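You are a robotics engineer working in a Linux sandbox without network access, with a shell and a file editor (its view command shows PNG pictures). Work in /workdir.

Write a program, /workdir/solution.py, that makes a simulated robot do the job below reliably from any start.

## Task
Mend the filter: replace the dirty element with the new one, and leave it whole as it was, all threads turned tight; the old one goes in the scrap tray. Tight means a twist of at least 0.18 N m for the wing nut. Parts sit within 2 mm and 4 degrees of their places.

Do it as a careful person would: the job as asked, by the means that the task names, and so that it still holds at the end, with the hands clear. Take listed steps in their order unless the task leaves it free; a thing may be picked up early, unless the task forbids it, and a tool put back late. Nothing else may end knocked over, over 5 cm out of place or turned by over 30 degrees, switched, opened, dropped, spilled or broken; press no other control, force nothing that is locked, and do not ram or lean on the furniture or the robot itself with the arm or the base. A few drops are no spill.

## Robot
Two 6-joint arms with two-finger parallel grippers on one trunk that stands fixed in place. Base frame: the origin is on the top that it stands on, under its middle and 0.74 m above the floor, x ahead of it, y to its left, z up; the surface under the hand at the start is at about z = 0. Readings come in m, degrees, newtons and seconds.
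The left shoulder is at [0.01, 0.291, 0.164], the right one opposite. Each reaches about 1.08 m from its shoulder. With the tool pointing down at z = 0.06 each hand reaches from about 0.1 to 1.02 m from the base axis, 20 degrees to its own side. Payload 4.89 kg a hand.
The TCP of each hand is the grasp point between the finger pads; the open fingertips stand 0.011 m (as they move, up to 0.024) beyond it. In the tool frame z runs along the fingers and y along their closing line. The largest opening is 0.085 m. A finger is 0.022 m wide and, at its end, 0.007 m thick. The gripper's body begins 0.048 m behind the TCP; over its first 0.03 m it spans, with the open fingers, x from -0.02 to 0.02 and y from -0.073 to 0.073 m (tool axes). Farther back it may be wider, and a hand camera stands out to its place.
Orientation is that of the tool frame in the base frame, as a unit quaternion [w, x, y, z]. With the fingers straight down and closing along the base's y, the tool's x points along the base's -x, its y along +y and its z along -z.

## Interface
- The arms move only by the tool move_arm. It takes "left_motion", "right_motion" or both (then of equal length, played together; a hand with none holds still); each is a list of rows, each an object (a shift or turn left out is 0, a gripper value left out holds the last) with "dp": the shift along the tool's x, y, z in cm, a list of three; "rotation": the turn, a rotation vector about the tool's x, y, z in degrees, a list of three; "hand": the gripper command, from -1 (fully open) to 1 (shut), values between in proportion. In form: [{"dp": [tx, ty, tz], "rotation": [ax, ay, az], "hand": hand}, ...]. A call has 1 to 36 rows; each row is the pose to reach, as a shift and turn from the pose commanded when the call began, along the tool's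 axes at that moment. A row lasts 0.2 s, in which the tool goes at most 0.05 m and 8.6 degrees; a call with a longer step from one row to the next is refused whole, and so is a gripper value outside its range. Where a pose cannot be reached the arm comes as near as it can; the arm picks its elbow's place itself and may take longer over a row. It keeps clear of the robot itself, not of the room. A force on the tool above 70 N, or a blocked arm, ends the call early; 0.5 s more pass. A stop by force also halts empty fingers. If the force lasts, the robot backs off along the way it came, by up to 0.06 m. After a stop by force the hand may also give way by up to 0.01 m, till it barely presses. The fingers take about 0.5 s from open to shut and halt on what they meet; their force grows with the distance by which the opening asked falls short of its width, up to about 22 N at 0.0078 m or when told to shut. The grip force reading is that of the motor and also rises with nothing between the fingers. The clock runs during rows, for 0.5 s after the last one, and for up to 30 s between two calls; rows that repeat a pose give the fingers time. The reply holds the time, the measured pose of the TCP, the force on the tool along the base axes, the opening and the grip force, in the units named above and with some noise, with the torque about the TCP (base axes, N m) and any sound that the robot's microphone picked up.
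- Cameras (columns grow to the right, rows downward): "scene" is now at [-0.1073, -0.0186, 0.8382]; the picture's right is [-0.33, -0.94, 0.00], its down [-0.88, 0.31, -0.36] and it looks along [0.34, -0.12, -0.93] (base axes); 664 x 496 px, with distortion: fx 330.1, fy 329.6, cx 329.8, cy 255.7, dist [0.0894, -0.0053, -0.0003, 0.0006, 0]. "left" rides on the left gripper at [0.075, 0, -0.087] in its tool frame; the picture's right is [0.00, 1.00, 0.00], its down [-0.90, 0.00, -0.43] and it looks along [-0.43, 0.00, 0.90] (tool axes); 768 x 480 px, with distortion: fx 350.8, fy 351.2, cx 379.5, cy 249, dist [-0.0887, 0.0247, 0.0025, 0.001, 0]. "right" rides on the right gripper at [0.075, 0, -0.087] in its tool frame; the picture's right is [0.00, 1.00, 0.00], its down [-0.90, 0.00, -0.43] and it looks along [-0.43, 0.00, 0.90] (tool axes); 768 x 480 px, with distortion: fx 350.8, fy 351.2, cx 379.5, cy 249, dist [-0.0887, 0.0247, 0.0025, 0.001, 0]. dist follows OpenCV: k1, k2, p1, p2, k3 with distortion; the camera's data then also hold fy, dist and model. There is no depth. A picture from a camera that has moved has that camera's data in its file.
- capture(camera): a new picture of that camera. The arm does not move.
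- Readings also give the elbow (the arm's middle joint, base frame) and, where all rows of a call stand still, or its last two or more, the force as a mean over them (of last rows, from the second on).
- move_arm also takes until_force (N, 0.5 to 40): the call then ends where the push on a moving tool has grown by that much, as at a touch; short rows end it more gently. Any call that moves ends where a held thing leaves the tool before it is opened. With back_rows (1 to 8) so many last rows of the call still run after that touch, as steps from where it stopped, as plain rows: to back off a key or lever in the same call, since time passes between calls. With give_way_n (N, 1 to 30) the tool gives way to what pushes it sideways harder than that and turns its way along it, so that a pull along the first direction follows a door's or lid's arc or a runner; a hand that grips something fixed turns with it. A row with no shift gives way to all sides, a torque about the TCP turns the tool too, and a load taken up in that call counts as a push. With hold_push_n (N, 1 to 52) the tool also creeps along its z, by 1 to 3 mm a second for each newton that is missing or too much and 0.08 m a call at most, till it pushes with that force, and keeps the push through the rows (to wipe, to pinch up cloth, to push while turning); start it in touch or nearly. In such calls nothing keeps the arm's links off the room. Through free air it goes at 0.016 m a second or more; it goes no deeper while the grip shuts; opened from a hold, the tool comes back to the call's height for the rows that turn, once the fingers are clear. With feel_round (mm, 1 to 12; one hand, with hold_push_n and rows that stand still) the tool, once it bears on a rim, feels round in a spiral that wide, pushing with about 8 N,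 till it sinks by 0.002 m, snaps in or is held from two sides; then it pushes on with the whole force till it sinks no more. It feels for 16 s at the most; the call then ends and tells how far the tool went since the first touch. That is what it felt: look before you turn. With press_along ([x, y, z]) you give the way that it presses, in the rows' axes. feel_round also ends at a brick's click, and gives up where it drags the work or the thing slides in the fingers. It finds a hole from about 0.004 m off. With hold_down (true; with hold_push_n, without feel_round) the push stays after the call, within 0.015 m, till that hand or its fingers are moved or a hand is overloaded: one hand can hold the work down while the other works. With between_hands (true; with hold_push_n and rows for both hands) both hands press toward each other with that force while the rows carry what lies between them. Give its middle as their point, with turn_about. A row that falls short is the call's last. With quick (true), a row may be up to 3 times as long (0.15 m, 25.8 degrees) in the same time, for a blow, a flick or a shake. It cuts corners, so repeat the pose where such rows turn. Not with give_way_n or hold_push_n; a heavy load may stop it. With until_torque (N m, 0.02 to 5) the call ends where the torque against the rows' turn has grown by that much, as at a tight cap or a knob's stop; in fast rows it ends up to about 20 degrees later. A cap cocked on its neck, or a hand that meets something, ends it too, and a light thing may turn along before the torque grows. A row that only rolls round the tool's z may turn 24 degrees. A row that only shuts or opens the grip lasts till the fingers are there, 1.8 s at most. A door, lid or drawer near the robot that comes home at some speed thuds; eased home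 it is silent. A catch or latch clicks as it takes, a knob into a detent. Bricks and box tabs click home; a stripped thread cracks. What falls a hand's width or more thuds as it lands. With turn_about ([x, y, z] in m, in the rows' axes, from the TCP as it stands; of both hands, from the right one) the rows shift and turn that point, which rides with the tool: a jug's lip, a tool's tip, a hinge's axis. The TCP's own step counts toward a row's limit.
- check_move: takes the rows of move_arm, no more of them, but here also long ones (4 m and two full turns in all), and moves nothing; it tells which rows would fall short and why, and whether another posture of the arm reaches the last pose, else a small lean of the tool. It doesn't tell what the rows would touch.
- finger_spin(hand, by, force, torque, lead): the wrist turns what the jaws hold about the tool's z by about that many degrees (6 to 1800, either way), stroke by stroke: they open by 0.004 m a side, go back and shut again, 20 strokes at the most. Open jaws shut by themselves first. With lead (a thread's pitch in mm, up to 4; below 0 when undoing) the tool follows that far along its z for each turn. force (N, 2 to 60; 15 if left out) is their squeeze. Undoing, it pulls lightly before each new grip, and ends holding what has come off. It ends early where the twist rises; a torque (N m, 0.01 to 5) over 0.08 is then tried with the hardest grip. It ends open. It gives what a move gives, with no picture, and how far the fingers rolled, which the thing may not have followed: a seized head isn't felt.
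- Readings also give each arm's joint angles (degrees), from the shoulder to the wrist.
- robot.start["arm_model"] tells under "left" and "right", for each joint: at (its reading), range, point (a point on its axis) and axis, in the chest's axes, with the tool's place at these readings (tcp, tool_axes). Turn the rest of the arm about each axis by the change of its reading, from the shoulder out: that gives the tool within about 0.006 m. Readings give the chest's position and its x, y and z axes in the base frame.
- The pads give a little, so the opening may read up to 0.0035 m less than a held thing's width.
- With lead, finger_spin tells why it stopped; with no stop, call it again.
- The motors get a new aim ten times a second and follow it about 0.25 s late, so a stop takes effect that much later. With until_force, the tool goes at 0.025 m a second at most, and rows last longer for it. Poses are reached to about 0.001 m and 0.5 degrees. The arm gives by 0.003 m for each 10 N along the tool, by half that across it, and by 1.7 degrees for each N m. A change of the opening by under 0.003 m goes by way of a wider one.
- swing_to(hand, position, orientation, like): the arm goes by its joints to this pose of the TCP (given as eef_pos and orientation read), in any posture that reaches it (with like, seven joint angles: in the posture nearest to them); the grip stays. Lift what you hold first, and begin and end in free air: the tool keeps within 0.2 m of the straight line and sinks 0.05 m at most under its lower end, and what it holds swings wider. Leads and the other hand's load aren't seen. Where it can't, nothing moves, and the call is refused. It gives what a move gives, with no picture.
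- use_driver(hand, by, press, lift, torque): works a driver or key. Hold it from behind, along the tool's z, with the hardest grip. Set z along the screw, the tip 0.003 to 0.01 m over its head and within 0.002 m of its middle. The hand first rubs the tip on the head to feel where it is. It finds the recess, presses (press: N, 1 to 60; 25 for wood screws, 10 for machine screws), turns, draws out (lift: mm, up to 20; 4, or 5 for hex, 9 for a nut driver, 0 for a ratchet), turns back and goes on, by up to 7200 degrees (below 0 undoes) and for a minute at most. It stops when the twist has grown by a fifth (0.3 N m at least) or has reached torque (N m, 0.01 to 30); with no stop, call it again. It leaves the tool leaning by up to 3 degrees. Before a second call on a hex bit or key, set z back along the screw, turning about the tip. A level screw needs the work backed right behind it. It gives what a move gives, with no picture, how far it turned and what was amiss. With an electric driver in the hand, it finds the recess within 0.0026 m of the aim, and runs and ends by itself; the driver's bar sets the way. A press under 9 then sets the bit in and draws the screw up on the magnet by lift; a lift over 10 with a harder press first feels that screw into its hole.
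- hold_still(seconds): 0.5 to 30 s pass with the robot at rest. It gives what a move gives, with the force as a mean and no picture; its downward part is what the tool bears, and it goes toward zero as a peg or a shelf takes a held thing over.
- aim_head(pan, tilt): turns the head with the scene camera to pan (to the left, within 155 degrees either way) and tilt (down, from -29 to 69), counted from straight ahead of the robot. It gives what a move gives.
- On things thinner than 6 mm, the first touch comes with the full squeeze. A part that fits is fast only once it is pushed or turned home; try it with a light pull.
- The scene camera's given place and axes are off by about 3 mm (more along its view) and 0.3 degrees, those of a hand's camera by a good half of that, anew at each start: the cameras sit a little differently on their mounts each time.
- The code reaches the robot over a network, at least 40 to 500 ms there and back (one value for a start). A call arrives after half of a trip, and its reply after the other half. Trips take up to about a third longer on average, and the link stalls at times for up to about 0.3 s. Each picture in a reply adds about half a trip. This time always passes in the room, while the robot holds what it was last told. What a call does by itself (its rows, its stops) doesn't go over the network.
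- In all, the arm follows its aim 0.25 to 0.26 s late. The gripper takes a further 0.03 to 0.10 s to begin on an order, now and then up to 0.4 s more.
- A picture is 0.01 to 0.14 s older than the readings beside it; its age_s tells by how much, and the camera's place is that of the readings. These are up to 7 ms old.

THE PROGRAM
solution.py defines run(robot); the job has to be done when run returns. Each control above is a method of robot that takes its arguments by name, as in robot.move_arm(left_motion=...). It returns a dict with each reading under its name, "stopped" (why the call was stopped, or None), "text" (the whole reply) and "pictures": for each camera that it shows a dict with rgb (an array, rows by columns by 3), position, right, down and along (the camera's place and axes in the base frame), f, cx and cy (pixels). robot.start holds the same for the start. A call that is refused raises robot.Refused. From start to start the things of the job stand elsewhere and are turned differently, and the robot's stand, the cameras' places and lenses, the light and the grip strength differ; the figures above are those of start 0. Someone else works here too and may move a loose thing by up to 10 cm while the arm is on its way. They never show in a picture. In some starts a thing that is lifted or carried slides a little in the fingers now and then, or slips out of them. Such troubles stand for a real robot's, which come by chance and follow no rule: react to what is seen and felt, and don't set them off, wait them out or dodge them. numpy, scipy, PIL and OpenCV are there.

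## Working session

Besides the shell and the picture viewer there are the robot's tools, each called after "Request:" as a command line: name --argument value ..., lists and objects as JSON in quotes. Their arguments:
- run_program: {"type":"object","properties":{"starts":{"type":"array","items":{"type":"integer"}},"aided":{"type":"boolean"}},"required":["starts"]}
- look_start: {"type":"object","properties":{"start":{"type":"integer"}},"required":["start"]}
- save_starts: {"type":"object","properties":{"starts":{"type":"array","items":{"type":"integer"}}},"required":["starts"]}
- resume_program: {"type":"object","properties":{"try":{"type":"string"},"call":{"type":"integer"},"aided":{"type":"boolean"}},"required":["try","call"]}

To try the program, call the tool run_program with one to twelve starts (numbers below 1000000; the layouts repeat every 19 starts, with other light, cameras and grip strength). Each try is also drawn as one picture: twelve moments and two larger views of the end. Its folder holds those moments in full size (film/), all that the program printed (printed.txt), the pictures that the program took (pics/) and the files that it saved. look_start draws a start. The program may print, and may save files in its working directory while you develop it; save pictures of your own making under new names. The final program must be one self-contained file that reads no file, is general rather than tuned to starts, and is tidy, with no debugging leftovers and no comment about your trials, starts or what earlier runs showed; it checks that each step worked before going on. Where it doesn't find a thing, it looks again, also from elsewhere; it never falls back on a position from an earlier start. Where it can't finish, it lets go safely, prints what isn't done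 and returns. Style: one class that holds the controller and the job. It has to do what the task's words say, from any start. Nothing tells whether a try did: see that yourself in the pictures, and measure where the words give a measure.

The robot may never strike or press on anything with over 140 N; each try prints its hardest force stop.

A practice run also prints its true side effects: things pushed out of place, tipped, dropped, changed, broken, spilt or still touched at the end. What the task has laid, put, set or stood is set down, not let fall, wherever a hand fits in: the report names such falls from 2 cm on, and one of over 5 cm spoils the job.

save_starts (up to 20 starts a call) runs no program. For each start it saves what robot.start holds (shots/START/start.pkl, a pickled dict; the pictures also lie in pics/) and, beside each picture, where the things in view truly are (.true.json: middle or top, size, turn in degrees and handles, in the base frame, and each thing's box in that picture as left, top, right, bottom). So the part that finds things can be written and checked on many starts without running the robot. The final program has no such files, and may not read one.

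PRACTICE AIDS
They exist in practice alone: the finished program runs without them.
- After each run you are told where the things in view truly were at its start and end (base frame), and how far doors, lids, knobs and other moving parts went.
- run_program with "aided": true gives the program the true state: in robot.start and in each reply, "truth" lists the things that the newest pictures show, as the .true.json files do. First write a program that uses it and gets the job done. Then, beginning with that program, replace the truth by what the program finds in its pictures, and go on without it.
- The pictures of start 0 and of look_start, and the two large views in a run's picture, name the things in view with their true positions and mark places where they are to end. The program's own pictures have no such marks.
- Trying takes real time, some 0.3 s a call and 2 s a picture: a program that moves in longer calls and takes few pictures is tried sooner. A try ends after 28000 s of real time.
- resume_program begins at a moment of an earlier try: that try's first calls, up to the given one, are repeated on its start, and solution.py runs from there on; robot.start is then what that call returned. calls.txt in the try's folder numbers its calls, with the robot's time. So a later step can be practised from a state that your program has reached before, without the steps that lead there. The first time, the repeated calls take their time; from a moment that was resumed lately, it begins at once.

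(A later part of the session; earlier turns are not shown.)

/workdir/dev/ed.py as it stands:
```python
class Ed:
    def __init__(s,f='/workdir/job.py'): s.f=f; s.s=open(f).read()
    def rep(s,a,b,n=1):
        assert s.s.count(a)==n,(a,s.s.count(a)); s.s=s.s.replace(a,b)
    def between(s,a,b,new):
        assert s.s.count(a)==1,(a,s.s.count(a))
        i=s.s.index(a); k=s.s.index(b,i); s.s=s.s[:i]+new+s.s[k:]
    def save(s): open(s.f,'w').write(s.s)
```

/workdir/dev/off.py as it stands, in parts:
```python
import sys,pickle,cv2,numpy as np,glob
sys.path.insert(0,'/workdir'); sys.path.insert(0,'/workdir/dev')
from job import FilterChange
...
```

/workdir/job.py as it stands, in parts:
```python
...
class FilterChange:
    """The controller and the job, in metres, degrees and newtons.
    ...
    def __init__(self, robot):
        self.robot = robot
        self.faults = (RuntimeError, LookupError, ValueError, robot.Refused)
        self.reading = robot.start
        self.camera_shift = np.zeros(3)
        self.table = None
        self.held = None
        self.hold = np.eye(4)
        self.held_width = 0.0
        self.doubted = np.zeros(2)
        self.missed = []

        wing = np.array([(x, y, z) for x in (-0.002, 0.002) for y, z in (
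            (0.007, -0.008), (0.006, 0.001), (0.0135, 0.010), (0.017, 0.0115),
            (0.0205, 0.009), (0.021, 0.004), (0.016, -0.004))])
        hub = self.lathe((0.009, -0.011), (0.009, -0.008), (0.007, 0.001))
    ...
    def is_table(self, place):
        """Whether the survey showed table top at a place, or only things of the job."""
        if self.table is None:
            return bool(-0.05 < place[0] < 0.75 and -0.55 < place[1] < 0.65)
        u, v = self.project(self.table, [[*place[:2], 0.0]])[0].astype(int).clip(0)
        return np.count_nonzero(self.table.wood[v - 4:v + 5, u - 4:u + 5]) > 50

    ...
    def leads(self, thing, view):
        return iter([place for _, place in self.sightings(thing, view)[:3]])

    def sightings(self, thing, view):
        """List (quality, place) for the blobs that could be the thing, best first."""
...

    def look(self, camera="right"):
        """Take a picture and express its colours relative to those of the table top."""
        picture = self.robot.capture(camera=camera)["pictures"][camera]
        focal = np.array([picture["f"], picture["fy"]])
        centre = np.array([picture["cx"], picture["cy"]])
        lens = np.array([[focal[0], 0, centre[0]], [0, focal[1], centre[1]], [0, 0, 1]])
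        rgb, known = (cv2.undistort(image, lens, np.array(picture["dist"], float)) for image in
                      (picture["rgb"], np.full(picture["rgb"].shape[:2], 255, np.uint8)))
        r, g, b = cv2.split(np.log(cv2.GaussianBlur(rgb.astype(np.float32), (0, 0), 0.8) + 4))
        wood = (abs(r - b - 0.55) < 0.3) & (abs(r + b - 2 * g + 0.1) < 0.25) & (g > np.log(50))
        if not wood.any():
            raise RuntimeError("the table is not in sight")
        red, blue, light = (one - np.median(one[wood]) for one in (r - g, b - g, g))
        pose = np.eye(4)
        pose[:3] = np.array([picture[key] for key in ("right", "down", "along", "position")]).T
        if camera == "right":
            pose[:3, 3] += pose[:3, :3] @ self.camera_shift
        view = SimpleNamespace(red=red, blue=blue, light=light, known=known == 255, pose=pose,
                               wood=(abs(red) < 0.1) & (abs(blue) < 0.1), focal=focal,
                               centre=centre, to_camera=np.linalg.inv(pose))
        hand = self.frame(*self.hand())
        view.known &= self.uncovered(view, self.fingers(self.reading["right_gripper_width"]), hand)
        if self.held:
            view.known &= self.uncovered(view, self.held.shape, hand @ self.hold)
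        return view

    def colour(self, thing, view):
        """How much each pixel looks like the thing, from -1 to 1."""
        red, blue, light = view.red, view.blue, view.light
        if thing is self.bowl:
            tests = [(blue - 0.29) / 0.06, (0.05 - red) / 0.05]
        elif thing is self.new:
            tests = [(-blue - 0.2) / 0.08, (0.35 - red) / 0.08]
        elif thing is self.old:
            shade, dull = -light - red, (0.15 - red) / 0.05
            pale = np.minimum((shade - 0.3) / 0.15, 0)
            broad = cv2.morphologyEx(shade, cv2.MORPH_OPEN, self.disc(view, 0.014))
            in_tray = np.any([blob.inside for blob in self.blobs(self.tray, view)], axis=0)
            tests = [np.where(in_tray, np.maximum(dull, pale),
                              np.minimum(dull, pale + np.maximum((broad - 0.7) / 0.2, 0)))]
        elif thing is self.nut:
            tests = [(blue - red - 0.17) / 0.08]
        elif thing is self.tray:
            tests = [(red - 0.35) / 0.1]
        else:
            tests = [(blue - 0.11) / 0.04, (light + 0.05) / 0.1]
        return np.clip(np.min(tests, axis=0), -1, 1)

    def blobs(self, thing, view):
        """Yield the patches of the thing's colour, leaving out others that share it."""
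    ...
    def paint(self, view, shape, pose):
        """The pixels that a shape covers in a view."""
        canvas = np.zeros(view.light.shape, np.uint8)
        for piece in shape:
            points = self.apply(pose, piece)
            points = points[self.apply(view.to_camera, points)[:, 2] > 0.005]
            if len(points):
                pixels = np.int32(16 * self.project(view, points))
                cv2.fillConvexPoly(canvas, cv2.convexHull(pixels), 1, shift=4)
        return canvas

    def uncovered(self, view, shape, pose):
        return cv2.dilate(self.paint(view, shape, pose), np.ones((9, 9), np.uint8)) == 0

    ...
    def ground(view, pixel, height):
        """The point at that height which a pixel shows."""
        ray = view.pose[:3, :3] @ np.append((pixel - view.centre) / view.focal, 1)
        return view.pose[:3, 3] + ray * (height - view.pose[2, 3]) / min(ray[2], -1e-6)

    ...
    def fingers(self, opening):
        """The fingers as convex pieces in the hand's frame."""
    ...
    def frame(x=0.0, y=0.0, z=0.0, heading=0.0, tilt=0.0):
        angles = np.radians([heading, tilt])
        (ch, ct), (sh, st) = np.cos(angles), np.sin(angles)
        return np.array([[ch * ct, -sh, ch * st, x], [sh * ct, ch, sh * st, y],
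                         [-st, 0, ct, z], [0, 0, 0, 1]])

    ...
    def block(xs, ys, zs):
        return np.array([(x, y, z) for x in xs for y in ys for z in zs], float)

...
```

View /workdir/runs/042_start3005/film.png

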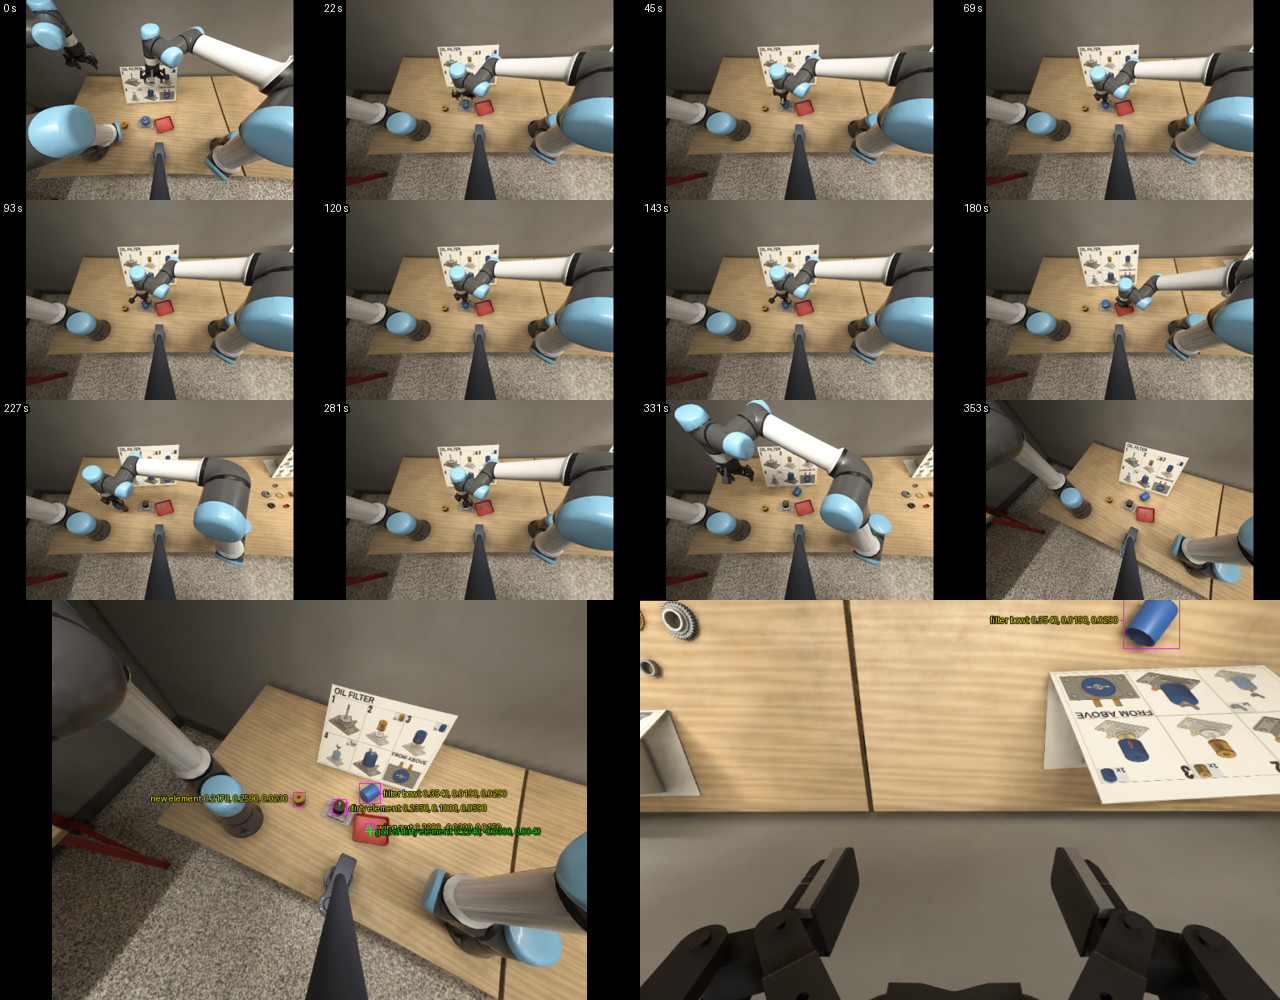

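```bash
cd /workdir && sed -n '95,210p' runs/042_start3005/calls.txt | cut -c1-170; ls runs/042_start3005/pics | grep png | tr '\n' ' '
```

```text
95 155.0 s move_arm
96 157.7 s move_arm
97 158.8 s move_arm
98 160.0 s move_arm
99 162.3 s move_arm
100 163.6 s move_arm
101 164.7 s move_arm
102 167.3 s move_arm
103 169.8 s move_arm
104 170.8 s move_arm
105 173.9 s check_move
106 175.6 s move_arm
107 176.8 s move_arm
108 179.7 s move_arm
109 181.9 s move_arm
110 183.0 s move_arm
111 184.5 s move_arm
112 185.1 s check_move
113 186.4 s move_arm
114 188.1 s move_arm
115 189.2 s move_arm
116 192.2 s move_arm
117 193.3 s move_arm
118 194.4 s move_arm
119 196.2 s move_arm
120 198.6 s move_arm
121 200.1 s move_arm
122 203.9 s check_move
123 206.1 s move_arm
124 207.4 s move_arm
125 210.2 s move_arm
126 211.6 s move_arm
127 215.6 s check_move
128 218.5 s move_arm
129 219.8 s move_arm
130 221.5 s move_arm
131 222.8 s move_arm
132 227.2 s check_move
133 228.7 s move_arm
134 230.1 s move_arm
135 232.4 s move_arm
136 233.9 s move_arm
137 238.2 s check_move
138 239.5 s move_arm
139 241.9 s move_arm
140 243.3 s move_arm
141 247.5 s check_move
142 249.8 s move_arm
143 250.9 s move_arm
144 252.2 s move_arm
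145 254.7 s move_arm
146 256.2 s move_arm
147 260.3 s check_move
148 261.6 s move_arm
149 262.9 s move_arm
150 265.5 s move_arm
151 266.1 s check_move
152 267.1 s move_arm
153 268.6 s move_arm
154 270.3 s move_arm
155 271.6 s move_arm
156 272.6 s move_arm
157 275.7 s move_arm
158 276.8 s move_arm
159 278.5 s move_arm
160 279.6 s move_arm
161 280.9 s move_arm
162 282.1 s move_arm
163 284.3 s hold_still
164 288.5 s check_move
165 289.8 s move_arm
166 291.1 s move_arm
167 293.2 s hold_still
168 296.3 s move_arm
169 298.4 s hold_still
170 301.9 s move_arm
171 304.0 s hold_still
172 305.5 s move_arm
173 305.8 s check_move
174 310.7 s move_arm
175 310.9 s capture
176 311.4 s check_move
177 312.7 s move_arm
178 312.9 s capture
179 313.3 s check_move
180 318.7 s move_arm
181 318.8 s capture
182 319.2 s check_move
183 324.5 s move_arm
184 324.7 s capture
185 325.1 s check_move
186 327.4 s move_arm
187 327.5 s capture
188 327.9 s check_move
189 331.4 s move_arm
190 331.5 s capture
191 331.9 s check_move
192 333.9 s move_arm
193 334.9 s move_arm
194 335.1 s capture
195 335.4 s check_move
196 338.5 s move_arm
197 338.7 s capture
198 341.6 s move_arm
199 342.6 s move_arm
200 343.8 s aim_head
201 343.9 s capture
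202 345.5 s aim_head
203 345.6 s capture
204 347.5 s aim_head
205 347.6 s capture
206 352.6 s move_arm
000_left.png 000_right.png 000_scene.png 010_scene.png 015_right.png 018_right.png 022_right.png 023_right.png 027_right.png 209_right.png 213_right.png 216_right.png 219_right.png 222_right.png 226_right.png 230_right.png 233_right.png 237_scene.png 239_scene.png 241_scene.png 
```

```bash
cd /workdir && python3 - <<'EOF'
from PIL import Image
import glob
fs=sorted(glob.glob('runs/042_start3005/pics/2*.png'))
W,H=384,240
im=Image.new('RGB',(4*W,3*H))
for i,f in enumerate(fs[:12]):
    im.paste(Image.open(f).convert('RGB').resize((W,H)),((i%4)*W,(i//4)*H))
im.save('tmp/a.png')
EOF
ls dev; cat dev/wrap.py; cat runs/042_start3005/pics/209_right.json
```

```text
build.sh
chroma.py
e1.py
e2.py
e3.py
e4.py
e5.py
e6.py
e7.py
ed.py
ends.py
inj_flip.py
inj_loop.py
inj_slip.py
inj_topple.py
lib.py
mont.py
off.py
p1.py
res.py
sum.sh
t1.py
t10.py
t11.py
t12.py
t2.py
t3.py
t4.py
t5.py
t6.py
t7.py
t8.py
t9.py
t_tight.py
tail.sh
vt.py
wrap.py
x1.py
x2.py


# ======================= dev wrapper (never part of the final program) =======================
import pickle as _pk, time as _tm, traceback as _tb, json as _js
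def _f(x):
    if isinstance(x,SimpleNamespace): return getattr(x,'name','<obj>')
    if isinstance(x,np.ndarray):
        if x.shape==(5,): return '[%.4f %.4f %.4f %.0f %.0f]'%tuple(x)
        return np.array2string(x,precision=4,suppress_small=True) if x.size<7 else '<arr>'
    if isinstance(x,(float,np.floating)): return '%.4g'%x
    if isinstance(x,(list,tuple)):
        if len(x)==5 and all(isinstance(v,(int,float,np.number)) for v in x): return _f(np.array(x,float))
        return '('+','.join(_f(v) for v in x)+')' if len(x)<4 else '<%d>'%len(x)
    if isinstance(x,str): return x[:90]
    if callable(x): return getattr(x,'__name__','fn')
    return str(x)[:40]
class _Proxy:
    def __init__(s,robot,log): s._r=robot; s._log=log; s.start=robot.start; s.Refused=robot.Refused; s.n=0; s.np=0; s.job=None; s.truth={}; s.calls=0
    def __getattr__(s,name):
        def f(**kw):
            r=getattr(s._r,name)(**kw); s.calls+=1
            if name=='capture':
                s.np+=1; pic=dict(r['pictures'][kw['camera']]); j=s.job
                ok,jpg=cv2.imencode('.png',pic['rgb'][...,::-1]); pic['rgb']=jpg
                pic.update(state={k:v for k,v in j.reading.items() if k not in('pictures','text','arm_model')},truth=r.get('truth'),shift=j.camera_shift,places={t.name:None if t.place is None else t.place.copy() for t in j.things},held=j.held and j.held.name,hold=j.hold,camera=kw['camera'])
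                _pk.dump(pic,open('v%03d.pkl'%s.np,'wb'))
                s._log('PIC %d %s '%(s.np,kw['camera'])+' '.join('%s%s y%d t%d;'%(o['name'].split()[0],o['centre'],o['yaw'],o['tilt']) for o in r.get('truth') or [] if 'centre' in o and o['name']!='leaflet'))
            elif name=='check_move':
                if 'every row' not in r['text']: s._log('. check '+r['text'][:160].replace('\n',' '))
            else:
                s.job.reading=r
                s._log('. #%d %s t%.1f %s w%.4f f%.0f F%s Tz%.2f %s %s %s'%(s.calls,name[:4],r['t'],_f(s.job.hand()),r['right_gripper_width'],r['right_finger_force'],r['right_ft_force'],r['right_ft_torque'][2],{k:v for k,v in kw.items() if 'motion' not in k} or '',(r['stopped'] or ('SHORT' if 'out of reach' in r['text'] else ''))[:110],r.get('heard') or ''))
            return r
        return f
def run(robot):
    out=open('log.txt','w'); depth=[0]
    def log(m): out.write(' '*depth[0]+m+'\n'); out.flush()
    px=_Proxy(robot,log); job=FilterChange(px); px.job=job; counts={}
    def trace(name):
        fn=getattr(job,name)
        def g(*a,**k):
            quiet=name in('fit_upright',)
            log('> %s %s'%(name,' '.join(_f(x) for x in a))); depth[0]+=1; t=_tm.process_time()
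            try: r=fn(*a,**k)
            except Exception as e: log('! %s %r'%(name,e)); raise
            finally: depth[0]-=1
            log('< %s %s'%(name,_f(r))+(' cpu%.1f'%(_tm.process_time()-t) if _tm.process_time()-t>1.5 else '')+(' '+_f(a[0].place) if name=='locate' and a[0].place is not None else ''))
            if r is False and name in('pick','stays','holding','locate','lower_over_stud','is_seated','is_scrapped','put_down','screw_on','tighten') or name=='study':
                key=name+(':'+a[0].name if a and isinstance(a[0],SimpleNamespace) else ''); counts[key]=counts.get(key,0)+1
            return r
        setattr(job,name,g)
    for n in 'prepare measure_filter bring sees_nut_on_bowl scrap is_scrapped fit_on is_seated lower_over_stud inspect withdraw unscrew screw_on tighten read_twist fetch feel_for_nut drag_out set_right pick set_aside put_down locate study stays best_heading examine'.split():
        if hasattr(job,n): trace(n)
    fit=job.fit
    def fit2(thing,blobs,place,free):
        r=fit(thing,blobs,place,free)
        if len(blobs)==1 and r[0]>0.2 or r[0]==0: log('fit %s q%.2f %s'%(thing.name,r[0],_f(r[1])))
        return r
    job.fit=fit2
    holding=job.holding
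    def holding2():
        was=job.held; r=holding()
        if was is not None and not r: log('LOST '+was.name); counts['LOST:'+was.name]=counts.get('LOST:'+was.name,0)+1
        return r
    job.holding=holding2
    if 'inject' in globals(): inject(job,px,log)
    try: job.run()
    except Exception: log(_tb.format_exc()); print(_tb.format_exc()[-600:])
    print(counts,'pics',px.np); log('COUNTS %s'%counts)
{"position": [0.1592, 0.0995, 0.2321], "right": [0.001, 1.0, 0.0029], "down": [0.9019, -0.0021, 0.4319], "along": [0.4319, 0.0021, -0.9019], "f": 350.8, "cx": 379.5, "cy": 249.0, "fy": 351.2, "dist": [-0.0887, 0.0247, 0.0025, 0.001, 0], "model": "radial", "age_s": 0.03}
```

View /workdir/tmp/a.png

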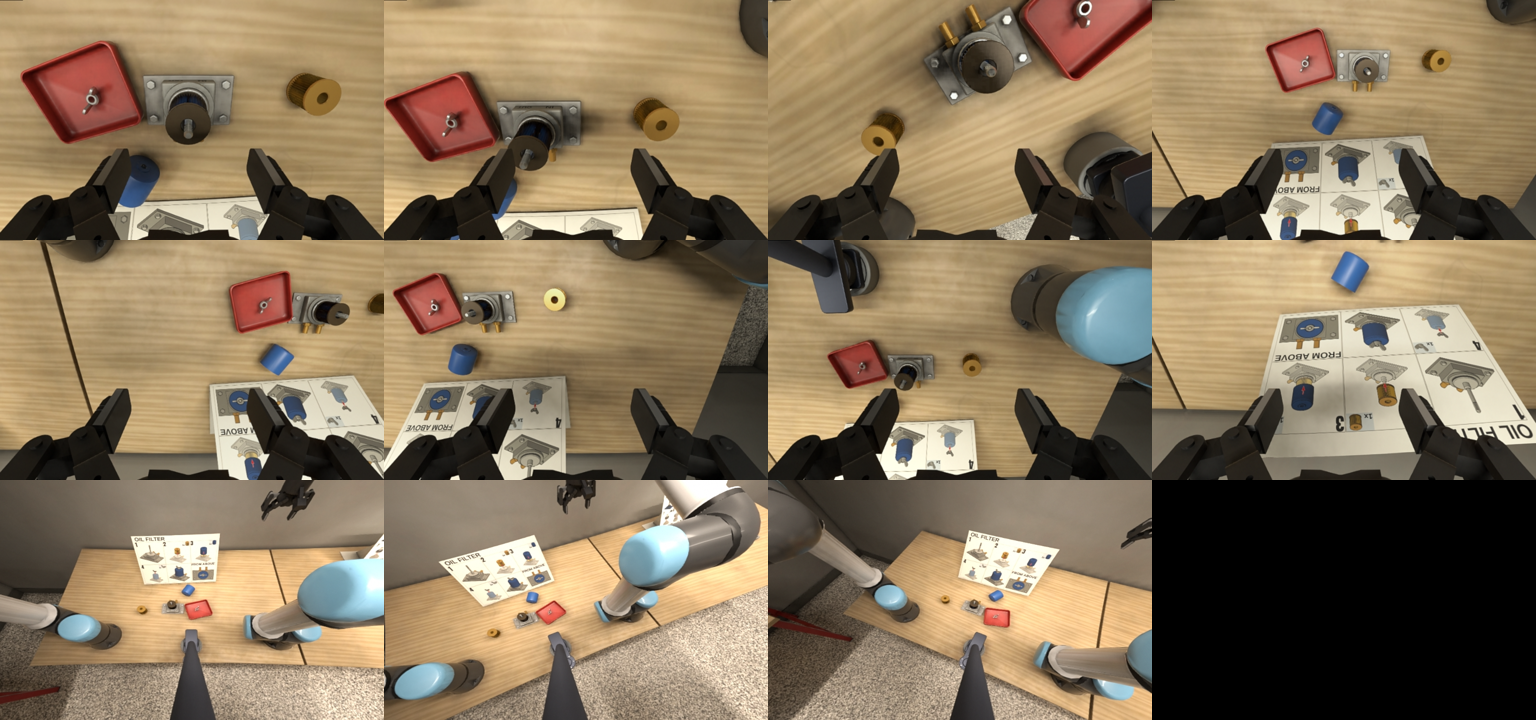

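```bash
cd /workdir && cat > dev/rep1.py <<'EOF'
import sys,json,glob,numpy as np,cv2
sys.path.insert(0,'/workdir')
from PIL import Image
from job import *
def load(f):
    d=json.load(open(f[:-4]+'.json')); d['rgb']=np.array(Image.open(f).convert('RGB')); return d
class R:
    Refused=OSError
    start=dict(right_orientation=[0,0,1,0],right_eef_pos=[.52,-.32,.4],right_gripper_width=.085)
    def capture(s,camera): return {'pictures':{camera:s.pic}}
def view(j,f):
    j.robot.pic=p=load(f); cam='scene' if 'scene' in f else 'right'
    j.reading=dict(R.start)
    if cam=='right':
        Rc=np.array([p['right'],p['down'],p['along']]).T
        Rt=np.array([[0,1,0],[-.9019,0,-.4319],[-.4319,0,.9019]]).T
        M=Rc@Rt.T; q=Rotation.from_matrix(M).as_quat()
        j.reading.update(right_orientation=[q[3],*q[:3]],right_eef_pos=np.array(p['position'])-M@[.075,0,-.087])
    return j.look(cam)
if __name__=='__main__':
    d=sys.argv[1]; j=FilterChange(R()); np.set_printoptions(precision=3,suppress=True)
    s=view(j,sorted(glob.glob(d+'/pics/*scene.png'))[1])
    j.bowl.floor=j.bowl.seat
    for t in (j.leaflet,j.tray,j.new,j.bowl):
        t.place=next(j.leads(t,s),None); print(t.name,t.place)
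    j.base.place=np.array([*j.bowl.place[:2],.003,0,0]); j.bowl.floor=0
    for t in j.parts+[j.tray,j.base]:
        if t.place is not None: s.wood|=~j.uncovered(s,t.shape,j.frame(*t.place))
    j.table=s; cv2.imwrite('tmp/b.png',np.hstack([s.wood*255,cv2.cvtColor(j.robot.pic['rgb'],cv2.COLOR_RGB2GRAY)]))
    print('is_table',j.is_table((.354,.019)))
    for f in sorted(glob.glob(d+'/pics/2*.png')):
        v=view(j,f); print(f[-14:],[(int(b.area),j.ground(v,b.middle,.03)) for b in j.blobs(j.bowl,v)],[(round(q,2),p) for q,p in j.sightings(j.bowl,v)])
EOF
python3 dev/rep1.py runs/042_start3005
```

```text
leaflet [ 0.558  0.028  0.132 28.055  0.   ]
scrap tray [  0.23   -0.039   0.013 -73.185   0.   ]
new element [0.22  0.259 0.022 0.    0.   ]
bowl [0.24  0.098 0.06  0.    0.   ]
is_table False
/209_right.png [(181, array([0.458, 0.216, 0.03 ])), (5696, array([0.354, 0.022, 0.03 ])), (50, array([0.253, 0.095, 0.03 ])), (881, array([0.225, 0.098, 0.03 ]))] []
/213_right.png [(623, array([0.36 , 0.041, 0.03 ])), (43, array([0.267, 0.089, 0.03 ])), (1543, array([0.233, 0.098, 0.03 ]))] []
/216_right.png [(106, array([0.215, 0.146, 0.03 ])), (60, array([0.231, 0.094, 0.03 ])), (156, array([0.215, 0.058, 0.03 ])), (224, array([0.248, 0.115, 0.03 ])), (26, array([ 0.215, -0.017,  0.03 ])), (282, array([ 0.227, -0.016,  0.03 ]))] []
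/219_right.png [(1358, array([ 0.477, -0.076,  0.03 ])), (2587, array([0.356, 0.015, 0.03 ])), (19, array([0.241, 0.101, 0.03 ])), (30, array([0.21, 0.05, 0.03]))] []
/222_right.png [(885, array([ 0.469, -0.069,  0.03 ])), (2643, array([0.355, 0.016, 0.03 ])), (51, array([0.246, 0.105, 0.03 ])), (171, array([0.228, 0.103, 0.03 ]))] []
/226_right.png [(1451, array([ 0.479, -0.088,  0.03 ])), (291, array([0.464, 0.201, 0.03 ])), (3137, array([0.355, 0.016, 0.03 ])), (32, array([ 0.223, -0.019,  0.03 ])), (471, array([0.234, 0.103, 0.03 ])), (208, array([0.173, 0.66 , 0.03 ]))] []
/230_right.png [(163, array([0.472, 0.208, 0.03 ])), (63, array([0.258, 0.714, 0.03 ])), (324, array([0.233, 0.098, 0.03 ])), (19685, array([0.099, 0.589, 0.03 ]))] []
/233_right.png [(1646, array([ 0.469, -0.072,  0.03 ])), (4158, array([0.353, 0.017, 0.03 ]))] []
/237_scene.png [(297, array([0.36 , 0.012, 0.03 ])), (70, array([ 0.47 , -0.079,  0.03 ]))] []
/239_scene.png [(2292, array([0.122, 0.587, 0.03 ])), (5676, array([-0.194,  0.06 ,  0.03 ])), (365, array([ 0.107, -0.282,  0.03 ])), (359, array([0.359, 0.013, 0.03 ])), (199, array([ 0.093, -0.591,  0.03 ])), (84, array([ 0.467, -0.078,  0.03 ])), (10717, array([ 0.379, -0.795,  0.03 ])), (99, array([ 0.657, -1.124,  0.03 ])), (190, array([ 0.77 , -1.172,  0.03 ])), (1576, array([ 0.833, -1.557,  0.03 ]))] []
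/241_scene.png [(326, array([0.362, 0.011, 0.03 ])), (113, array([0.161, 0.566, 0.03 ])), (107, array([ 0.474, -0.079,  0.03 ]))] [][ WARN:0@0.831] global loadsave.cpp:1063 imwrite_ Unsupported depth image for selected encoder is fallbacked to CV_8U.
```

View /workdir/tmp/b.png

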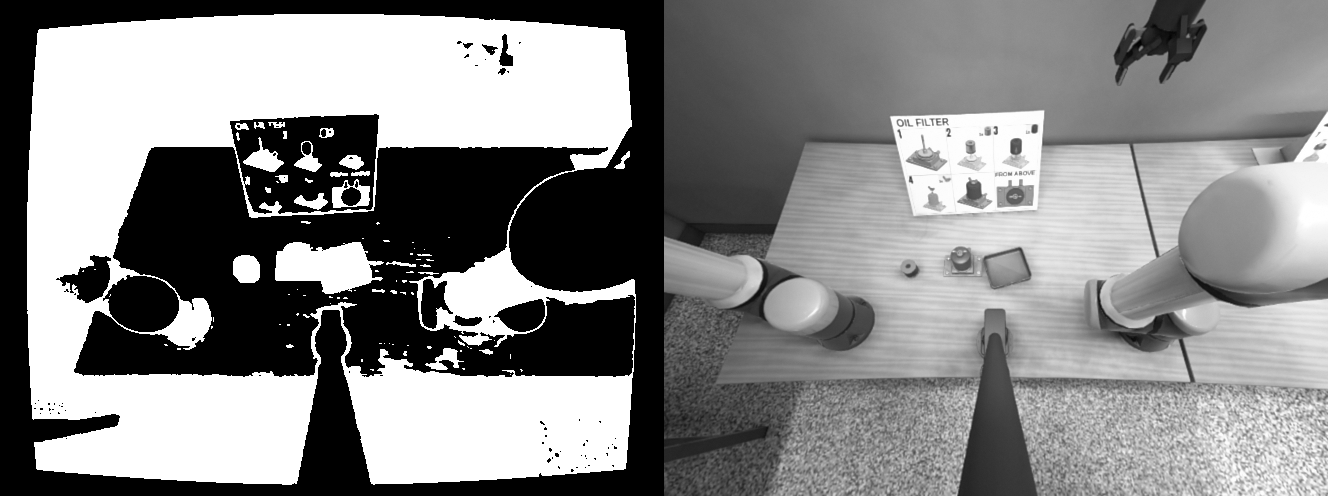

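```bash
cd /workdir && ls shots | tr '\n' ' '; ls shots/$(ls shots | head -1) shots/$(ls shots | head -1)/pics; ls runs | sed 's/.*start//' | sort -un | wc -l; du -sh runs shots; df -h . | tail -1; nproc
```

```text
0 1 10 11 12 13 14 15 16 17 18 2 3 4 5 6 7 8 9 shots/0:
pics
start.pkl

shots/0/pics:
000_left.json
000_left.png
000_left.true.json
000_right.json
000_right.png
000_right.true.json
000_scene.json
000_scene.png
000_scene.true.json
90
6.8G	runs
83M	shots
/dev/vda        252G  8.3G   73G  11% /
2
```

Request:
save_starts --starts '[5000,5001,5002,5003,5004,5005,5006,5007,5008,5009,5010,5011,5012,5013,5014,5015,5016,5017,5018,5019]'

```text
shots/5000: start.pkl, pics/000_scene.true.json, pics/000_right.true.json, pics/000_left.true.json
shots/5001: start.pkl, pics/000_scene.true.json, pics/000_right.true.json, pics/000_left.true.json
shots/5002: start.pkl, pics/000_scene.true.json, pics/000_right.true.json, pics/000_left.true.json
shots/5003: start.pkl, pics/000_scene.true.json, pics/000_right.true.json, pics/000_left.true.json
shots/5004: start.pkl, pics/000_scene.true.json, pics/000_right.true.json, pics/000_left.true.json
shots/5005: start.pkl, pics/000_scene.true.json, pics/000_right.true.json, pics/000_left.true.json
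shots/5006: start.pkl, pics/000_scene.true.json, pics/000_right.true.json, pics/000_left.true.json
shots/5007: start.pkl, pics/000_scene.true.json, pics/000_right.true.json, pics/000_left.true.json
shots/5008: start.pkl, pics/000_scene.true.json, pics/000_right.true.json, pics/000_left.true.json
shots/5009: start.pkl, pics/000_scene.true.json, pics/000_right.true.json, pics/000_left.true.json
shots/5010: start.pkl, pics/000_scene.true.json, pics/000_right.true.json, pics/000_left.true.json
shots/5011: start.pkl, pics/000_scene.true.json, pics/000_right.true.json, pics/000_left.true.json
shots/5012: start.pkl, pics/000_scene.true.json, pics/000_right.true.json, pics/000_left.true.json
shots/5013: start.pkl, pics/000_scene.true.json, pics/000_right.true.json, pics/000_left.true.json
shots/5014: start.pkl, pics/000_scene.true.json, pics/000_right.true.json, pics/000_left.true.json
shots/5015: start.pkl, pics/000_scene.true.json, pics/000_right.true.json, pics/000_left.true.json
shots/5016: start.pkl, pics/000_scene.true.json, pics/000_right.true.json, pics/000_left.true.json
shots/5017: start.pkl, pics/000_scene.true.json, pics/000_right.true.json, pics/000_left.true.json
shots/5018: start.pkl, pics/000_scene.true.json, pics/000_right.true.json, pics/000_left.true.json
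shots/5019: start.pkl, pics/000_scene.true.json, pics/000_right.true.json, pics/000_left.true.json
```

```bash
cd /workdir && cat > dev/cast.py <<'EOF'
import sys,json,glob,numpy as np,cv2,re
from PIL import Image
def stat(f):
    d=json.load(open(f[:-4]+'.json')); rgb=np.array(Image.open(f).convert('RGB'))
    K=np.array([[d['f'],0,d['cx']],[0,d['fy'],d['cy']],[0,0,1]])
    rgb=cv2.undistort(rgb,K,np.array(d['dist'],float))
    r,g,b=cv2.split(np.log(cv2.GaussianBlur(rgb.astype(np.float32),(0,0),.8)+4))
    Rm=np.array([d['right'],d['down'],d['along']])
    P=np.array([(x,y,0) for x in np.arange(.1,.36,.005) for y in np.arange(-.3,.3,.005)])
    s=(P-d['position'])@Rm.T; s=s[s[:,2]>.01]; uv=(s[:,:2]/s[:,2:]*[d['f'],d['fy']]+[d['cx'],d['cy']]).astype(int)
    ok=(uv>20).all(1)&(uv[:,0]<r.shape[1]-20)&(uv[:,1]<r.shape[0]-20); u,v=uv[ok].T
    if len(u)<300: return None
    a,c,l=(r-b)[v,u],(r+b-2*g)[v,u],g[v,u]
    k=(a>.25)&(l>np.log(50))
    if k.sum()<200: return None
    wood = (abs(r - b - 0.55) < 0.3) & (abs(r + b - 2 * g + 0.1) < 0.25) & (g > np.log(50))
    return np.median(a[k]),np.median(c[k]),np.exp(np.median(l[k])),np.median((r-b)[wood]),k.mean()
seen={}
for d in sorted(glob.glob('runs/*start*'))+glob.glob('shots/*'):
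    n=int(re.findall(r'\d+$',d)[0]); 
    if glob.glob(d+'/pics/000_scene.png'): seen.setdefault(n,[]).append(d)
for cam in('scene','right'):
    rows=[]
    for n,ds in seen.items():
        d=ds[-1]; fs=sorted(glob.glob(d+'/pics/*%s.png'%cam)); s=stat(fs[min(1,len(fs)-1)])
        if s: rows.append((n,*s))
    A=np.array(rows); print(cam,len(A)); np.set_printoptions(precision=2,suppress=True,linewidth=150)
    print(np.percentile(A[:,1:],[0,5,25,50,75,95,100],axis=0))
    print(A[np.argsort(-A[:,1])[:6]]); print('off',A[np.abs(A[:,1]-A[:,4])>.04])
EOF
python3 dev/cast.py
```

```text
scene 110
[[  0.27  -0.18  87.47   0.26   0.13]
 [  0.29  -0.14 132.18   0.3    0.75]
 [  0.36  -0.13 144.67   0.36   0.84]
 [  0.41  -0.11 153.77   0.41   0.89]
 [  0.44  -0.09 167.86   0.44   0.9 ]
 [  0.51  -0.06 178.1    0.48   0.91]
 [  0.67   0.6  199.35   0.52   0.93]]
[[3000.      0.67    0.6    87.47    0.26    0.13]
 [5015.      0.54   -0.14  133.83    0.51    0.89]
 [ 136.      0.53   -0.11  141.51    0.52    0.91]
 [ 110.      0.53   -0.1   154.53    0.48    0.91]
 [3005.      0.52   -0.13  199.35    0.34    0.93]
 [2004.      0.51   -0.11  151.61    0.5     0.92]]
off [[ 110.      0.53   -0.1   154.53    0.48    0.91]
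 [3000.      0.67    0.6    87.47    0.26    0.13]
 [3005.      0.52   -0.13  199.35    0.34    0.93]]
right 79
[[  0.31  -0.18 106.76   0.29   0.64]
 [  0.32  -0.17 116.9    0.31   0.68]
 [  0.36  -0.13 127.4    0.37   0.74]
 [  0.42  -0.11 139.     0.41   0.78]
 [  0.46  -0.1  150.13   0.45   0.81]
 [  0.53  -0.07 170.12   0.53   0.96]
 [  0.8   -0.03 214.48   0.79   1.  ]]
[[ 107.      0.8    -0.03  119.24    0.79    0.82]
 [ 138.      0.58   -0.11  118.73    0.57    0.8 ]
 [2004.      0.56   -0.11  146.55    0.54    0.81]
 [ 136.      0.55   -0.1   106.76    0.53    0.78]
 [2010.      0.53   -0.17  116.65    0.53    0.76]
 [3011.      0.53   -0.08  133.38    0.52    0.8 ]]
off []
```

```bash
cd /workdir && python3 - <<'EOF'
from PIL import Image
import glob
fs=[]
for n,cam in ((107,'right'),(3000,'scene'),(3005,'scene'),(3000,'right')):
    d=sorted(glob.glob('runs/*start%d'%n))[-1]; f=sorted(glob.glob(d+'/pics/*%s.png'%cam)); fs.append(f[1]); print(f[1])
W,H=500,360
im=Image.new('RGB',(2*W,2*H))
for i,f in enumerate(fs):
    im.paste(Image.open(f).convert('RGB').resize((W,H)),((i%2)*W,(i//2)*H))
im.save('tmp/a.png')
EOF
```

```text
runs/028_start107/pics/013_right.png
runs/042_start3000/pics/011_scene.png
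runs/042_start3005/pics/010_scene.png
runs/042_start3000/pics/016_right.png
```

View /workdir/tmp/a.png

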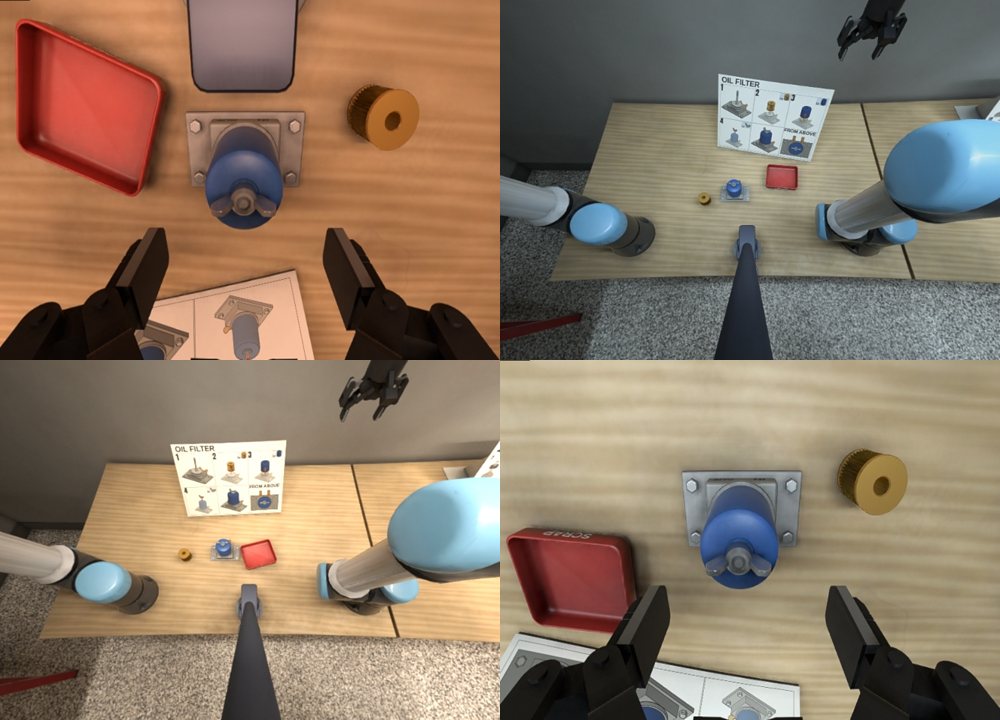

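```bash
cd /workdir && cp job.py tmp/job_042.py && cat > tmp/p.py <<'EOF'
import sys; sys.path.insert(0,'/workdir/dev')
from ed import Ed
e=Ed()
e.rep('''        self.table = None
''','''        self.table = None
        self.table_colour = {}
''')
e.between('''    def look(self, camera="right"):''','''    def colour(self, thing, view):''','''    def look(self, camera="right"):
        """Take a picture, straighten it and mark the pixels that the hand does not hide."""
        picture = self.robot.capture(camera=camera)["pictures"][camera]
        focal = np.array([picture["f"], picture["fy"]])
        centre = np.array([picture["cx"], picture["cy"]])
        lens = np.array([[focal[0], 0, centre[0]], [0, focal[1], centre[1]], [0, 0, 1]])
        rgb, known = (cv2.undistort(image, lens, np.array(picture["dist"], float)) for image in
                      (picture["rgb"], np.full(picture["rgb"].shape[:2], 255, np.uint8)))
        pose = np.eye(4)
        pose[:3] = np.array([picture[key] for key in ("right", "down", "along", "position")]).T
        if camera == "right":
            pose[:3, 3] += pose[:3, :3] @ self.camera_shift
        view = SimpleNamespace(known=known == 255, pose=pose, to_camera=np.linalg.inv(pose),
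                               focal=focal, centre=centre)
        hand = self.frame(*self.hand())
        view.known &= self.uncovered(view, self.fingers(self.reading["right_gripper_width"]), hand)
        if self.held:
            view.known &= self.uncovered(view, self.held.shape, hand @ self.hold)
        self.balance(view, rgb, camera)
        return view

    def balance(self, view, rgb, camera):
        """Give a view its colours, as logarithms of ratios to those of the table top.

        A camera's first picture tells how it renders the table in front of the robot.
        """
        r, g, b = cv2.split(np.log(cv2.GaussianBlur(rgb.astype(np.float32), (0, 0), 0.8) + 4))
        colours = np.dstack([r - g, b - g, g])
        if camera not in self.table_colour:
            front = self.block((0.1, 0.33), np.linspace(-0.3, 0.3, 7), (0,))
            shown = view.known & (self.paint(view, [front], np.eye(4)) > 0)
            self.table_colour[camera] = np.median(colours[shown], axis=0)
        wood = np.all(np.abs(colours - self.table_colour[camera]) < (0.1, 0.1, 1), axis=2)
        if not wood.any():
            raise RuntimeError("the table is not in sight")
        view.red, view.blue, view.light = cv2.split(colours - np.median(colours[wood], axis=0))
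        view.wood = (abs(view.red) < 0.1) & (abs(view.blue) < 0.1)

''')
e.rep("canvas = np.zeros(view.light.shape, np.uint8)","canvas = np.zeros(view.known.shape, np.uint8)")
e.save()
EOF
python3 tmp/p.py && python3 dev/rep1.py runs/042_start3005 2>&1 | cut -c1-60,200-420 | head -8; cat shots/5000/pics/000_scene.true.json | head -c 1200
```

```text
[ WARN:0@0.780] global loadsave.cpp:1063 imwrite_ Unsupporte
leaflet [0.514 0.069 0.132 3.543 0.   ]
scrap tray [  0.229  -0.04    0.013 -74.386   0.   ]
new element [0.219 0.258 0.022 0.    0.   ]
bowl [0.24  0.099 0.06  0.    0.   ]
is_table True
/209_right.png [(5458, array([0.352, 0.023, 0.03 ])), (50, a
/213_right.png [(609, array([0.359, 0.042, 0.03 ])), (43, ar
{"time_s": 0.0, "things": [{"name": "new element", "centre": [0.217, 0.259, 0.023], "size": [0.045, 0.045, 0.045], "yaw": 114.0, "tilt": 0, "foot_top_z": [0.0, 0.045], "box": [286, 251, 300, 268]}, {"name": "filter bowl", "centre": [0.235, 0.1, 0.06], "size": [0.058, 0.058, 0.06], "yaw": -90.0, "tilt": 0, "foot_top_z": [0.03, 0.09], "box": [328, 252, 345, 273]}, {"name": "wing nut", "centre": [0.235, 0.1, 0.101], "size": [0.042, 0.018, 0.023], "yaw": -90.0, "tilt": 0, "foot_top_z": [0.09, 0.112], "box": [331, 254, 343, 261]}, {"name": "scrap tray", "top": [0.224, -0.038, 0.004], "size": [0.12, 0.1], "yaw": -74.0}, {"name": "leaflet", "centre": [0.525, 0.072, 0.133], "size": [0.42, 0.193, 0.265], "yaw": -86.0, "tilt": 0, "foot_top_z": [0.0, 0.265], "box": [307, 133, 444, 238]}, {"name": "scrap tray", "centre": [0.224, -0.038, 0.013], "size": [0.13, 0.11, 0.025], "yaw": -74.0, "tilt": 0, "foot_top_z": [0.0, 0.025], "box": [353, 266, 393, 297]}]}
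```

Request:
save_starts --starts '[5020,5021,5022,5023,5024,5025,5026,5027,5028,5029,5030,5031,5032,5033,5034,5035,5036,5037,5038,5039]'

```text
shots/5020: start.pkl, pics/000_scene.true.json, pics/000_right.true.json, pics/000_left.true.json
shots/5021: start.pkl, pics/000_scene.true.json, pics/000_right.true.json, pics/000_left.true.json
shots/5022: start.pkl, pics/000_scene.true.json, pics/000_right.true.json, pics/000_left.true.json
shots/5023: start.pkl, pics/000_scene.true.json, pics/000_right.true.json, pics/000_left.true.json
shots/5024: start.pkl, pics/000_scene.true.json, pics/000_right.true.json, pics/000_left.true.json
shots/5025: start.pkl, pics/000_scene.true.json, pics/000_right.true.json, pics/000_left.true.json
shots/5026: start.pkl, pics/000_scene.true.json, pics/000_right.true.json, pics/000_left.true.json
shots/5027: start.pkl, pics/000_scene.true.json, pics/000_right.true.json, pics/000_left.true.json
shots/5028: start.pkl, pics/000_scene.true.json, pics/000_right.true.json, pics/000_left.true.json
shots/5029: start.pkl, pics/000_scene.true.json, pics/000_right.true.json, pics/000_left.true.json
shots/5030: start.pkl, pics/000_scene.true.json, pics/000_right.true.json, pics/000_left.true.json
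shots/5031: start.pkl, pics/000_scene.true.json, pics/000_right.true.json, pics/000_left.true.json
shots/5032: start.pkl, pics/000_scene.true.json, pics/000_right.true.json, pics/000_left.true.json
shots/5033: start.pkl, pics/000_scene.true.json, pics/000_right.true.json, pics/000_left.true.json
shots/5034: start.pkl, pics/000_scene.true.json, pics/000_right.true.json, pics/000_left.true.json
shots/5035: start.pkl, pics/000_scene.true.json, pics/000_right.true.json, pics/000_left.true.json
shots/5036: start.pkl, pics/000_scene.true.json, pics/000_right.true.json, pics/000_left.true.json
shots/5037: start.pkl, pics/000_scene.true.json, pics/000_right.true.json, pics/000_left.true.json
shots/5038: start.pkl, pics/000_scene.true.json, pics/000_right.true.json, pics/000_left.true.json
shots/5039: start.pkl, pics/000_scene.true.json, pics/000_right.true.json, pics/000_left.true.json
```

Request:
save_starts --starts '[5040,5041,5042,5043,5044,5045,5046,5047,5048,5049,5050,5051,5052,5053,5054,5055,5056,5057,5058,5059]'

```text
shots/5040: start.pkl, pics/000_scene.true.json, pics/000_right.true.json, pics/000_left.true.json
shots/5041: start.pkl, pics/000_scene.true.json, pics/000_right.true.json, pics/000_left.true.json
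shots/5042: start.pkl, pics/000_scene.true.json, pics/000_right.true.json, pics/000_left.true.json
shots/5043: start.pkl, pics/000_scene.true.json, pics/000_right.true.json, pics/000_left.true.json
shots/5044: start.pkl, pics/000_scene.true.json, pics/000_right.true.json, pics/000_left.true.json
shots/5045: start.pkl, pics/000_scene.true.json, pics/000_right.true.json, pics/000_left.true.json
shots/5046: start.pkl, pics/000_scene.true.json, pics/000_right.true.json, pics/000_left.true.json
shots/5047: start.pkl, pics/000_scene.true.json, pics/000_right.true.json, pics/000_left.true.json
shots/5048: start.pkl, pics/000_scene.true.json, pics/000_right.true.json, pics/000_left.true.json
shots/5049: start.pkl, pics/000_scene.true.json, pics/000_right.true.json, pics/000_left.true.json
shots/5050: start.pkl, pics/000_scene.true.json, pics/000_right.true.json, pics/000_left.true.json
shots/5051: start.pkl, pics/000_scene.true.json, pics/000_right.true.json, pics/000_left.true.json
shots/5052: start.pkl, pics/000_scene.true.json, pics/000_right.true.json, pics/000_left.true.json
shots/5053: start.pkl, pics/000_scene.true.json, pics/000_right.true.json, pics/000_left.true.json
shots/5054: start.pkl, pics/000_scene.true.json, pics/000_right.true.json, pics/000_left.true.json
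shots/5055: start.pkl, pics/000_scene.true.json, pics/000_right.true.json, pics/000_left.true.json
shots/5056: start.pkl, pics/000_scene.true.json, pics/000_right.true.json, pics/000_left.true.json
shots/5057: start.pkl, pics/000_scene.true.json, pics/000_right.true.json, pics/000_left.true.json
shots/5058: start.pkl, pics/000_scene.true.json, pics/000_right.true.json, pics/000_left.true.json
shots/5059: start.pkl, pics/000_scene.true.json, pics/000_right.true.json, pics/000_left.true.json
```

Request:
save_starts --starts '[5060,5061,5062,5063,5064,5065,5066,5067,5068,5069,5070,5071,5072,5073,5074,5075,5076,5077,5078,5079]'

```text
shots/5060: start.pkl, pics/000_scene.true.json, pics/000_right.true.json, pics/000_left.true.json
shots/5061: start.pkl, pics/000_scene.true.json, pics/000_right.true.json, pics/000_left.true.json
shots/5062: start.pkl, pics/000_scene.true.json, pics/000_right.true.json, pics/000_left.true.json
shots/5063: start.pkl, pics/000_scene.true.json, pics/000_right.true.json, pics/000_left.true.json
shots/5064: start.pkl, pics/000_scene.true.json, pics/000_right.true.json, pics/000_left.true.json
shots/5065: start.pkl, pics/000_scene.true.json, pics/000_right.true.json, pics/000_left.true.json
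shots/5066: start.pkl, pics/000_scene.true.json, pics/000_right.true.json, pics/000_left.true.json
shots/5067: start.pkl, pics/000_scene.true.json, pics/000_right.true.json, pics/000_left.true.json
shots/5068: start.pkl, pics/000_scene.true.json, pics/000_right.true.json, pics/000_left.true.json
shots/5069: start.pkl, pics/000_scene.true.json, pics/000_right.true.json, pics/000_left.true.json
shots/5070: start.pkl, pics/000_scene.true.json, pics/000_right.true.json, pics/000_left.true.json
shots/5071: start.pkl, pics/000_scene.true.json, pics/000_right.true.json, pics/000_left.true.json
shots/5072: start.pkl, pics/000_scene.true.json, pics/000_right.true.json, pics/000_left.true.json
shots/5073: start.pkl, pics/000_scene.true.json, pics/000_right.true.json, pics/000_left.true.json
shots/5074: start.pkl, pics/000_scene.true.json, pics/000_right.true.json, pics/000_left.true.json
shots/5075: start.pkl, pics/000_scene.true.json, pics/000_right.true.json, pics/000_left.true.json
shots/5076: start.pkl, pics/000_scene.true.json, pics/000_right.true.json, pics/000_left.true.json
shots/5077: start.pkl, pics/000_scene.true.json, pics/000_right.true.json, pics/000_left.true.json
shots/5078: start.pkl, pics/000_scene.true.json, pics/000_right.true.json, pics/000_left.true.json
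shots/5079: start.pkl, pics/000_scene.true.json, pics/000_right.true.json, pics/000_left.true.json
```

Request:
save_starts --starts '[5080,5081,5082,5083,5084,5085,5086,5087,5088,5089,5090,5091,5092,5093,5094,5095,5096,5097,5098,5099]'

```text
shots/5080: start.pkl, pics/000_scene.true.json, pics/000_right.true.json, pics/000_left.true.json
shots/5081: start.pkl, pics/000_scene.true.json, pics/000_right.true.json, pics/000_left.true.json
shots/5082: start.pkl, pics/000_scene.true.json, pics/000_right.true.json, pics/000_left.true.json
shots/5083: start.pkl, pics/000_scene.true.json, pics/000_right.true.json, pics/000_left.true.json
shots/5084: start.pkl, pics/000_scene.true.json, pics/000_right.true.json, pics/000_left.true.json
shots/5085: start.pkl, pics/000_scene.true.json, pics/000_right.true.json, pics/000_left.true.json
shots/5086: start.pkl, pics/000_scene.true.json, pics/000_right.true.json, pics/000_left.true.json
shots/5087: start.pkl, pics/000_scene.true.json, pics/000_right.true.json, pics/000_left.true.json
shots/5088: start.pkl, pics/000_scene.true.json, pics/000_right.true.json, pics/000_left.true.json
shots/5089: start.pkl, pics/000_scene.true.json, pics/000_right.true.json, pics/000_left.true.json
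shots/5090: start.pkl, pics/000_scene.true.json, pics/000_right.true.json, pics/000_left.true.json
shots/5091: start.pkl, pics/000_scene.true.json, pics/000_right.true.json, pics/000_left.true.json
shots/5092: start.pkl, pics/000_scene.true.json, pics/000_right.true.json, pics/000_left.true.json
shots/5093: start.pkl, pics/000_scene.true.json, pics/000_right.true.json, pics/000_left.true.json
shots/5094: start.pkl, pics/000_scene.true.json, pics/000_right.true.json, pics/000_left.true.json
shots/5095: start.pkl, pics/000_scene.true.json, pics/000_right.true.json, pics/000_left.true.json
shots/5096: start.pkl, pics/000_scene.true.json, pics/000_right.true.json, pics/000_left.true.json
shots/5097: start.pkl, pics/000_scene.true.json, pics/000_right.true.json, pics/000_left.true.json
shots/5098: start.pkl, pics/000_scene.true.json, pics/000_right.true.json, pics/000_left.true.json
shots/5099: start.pkl, pics/000_scene.true.json, pics/000_right.true.json, pics/000_left.true.json
```

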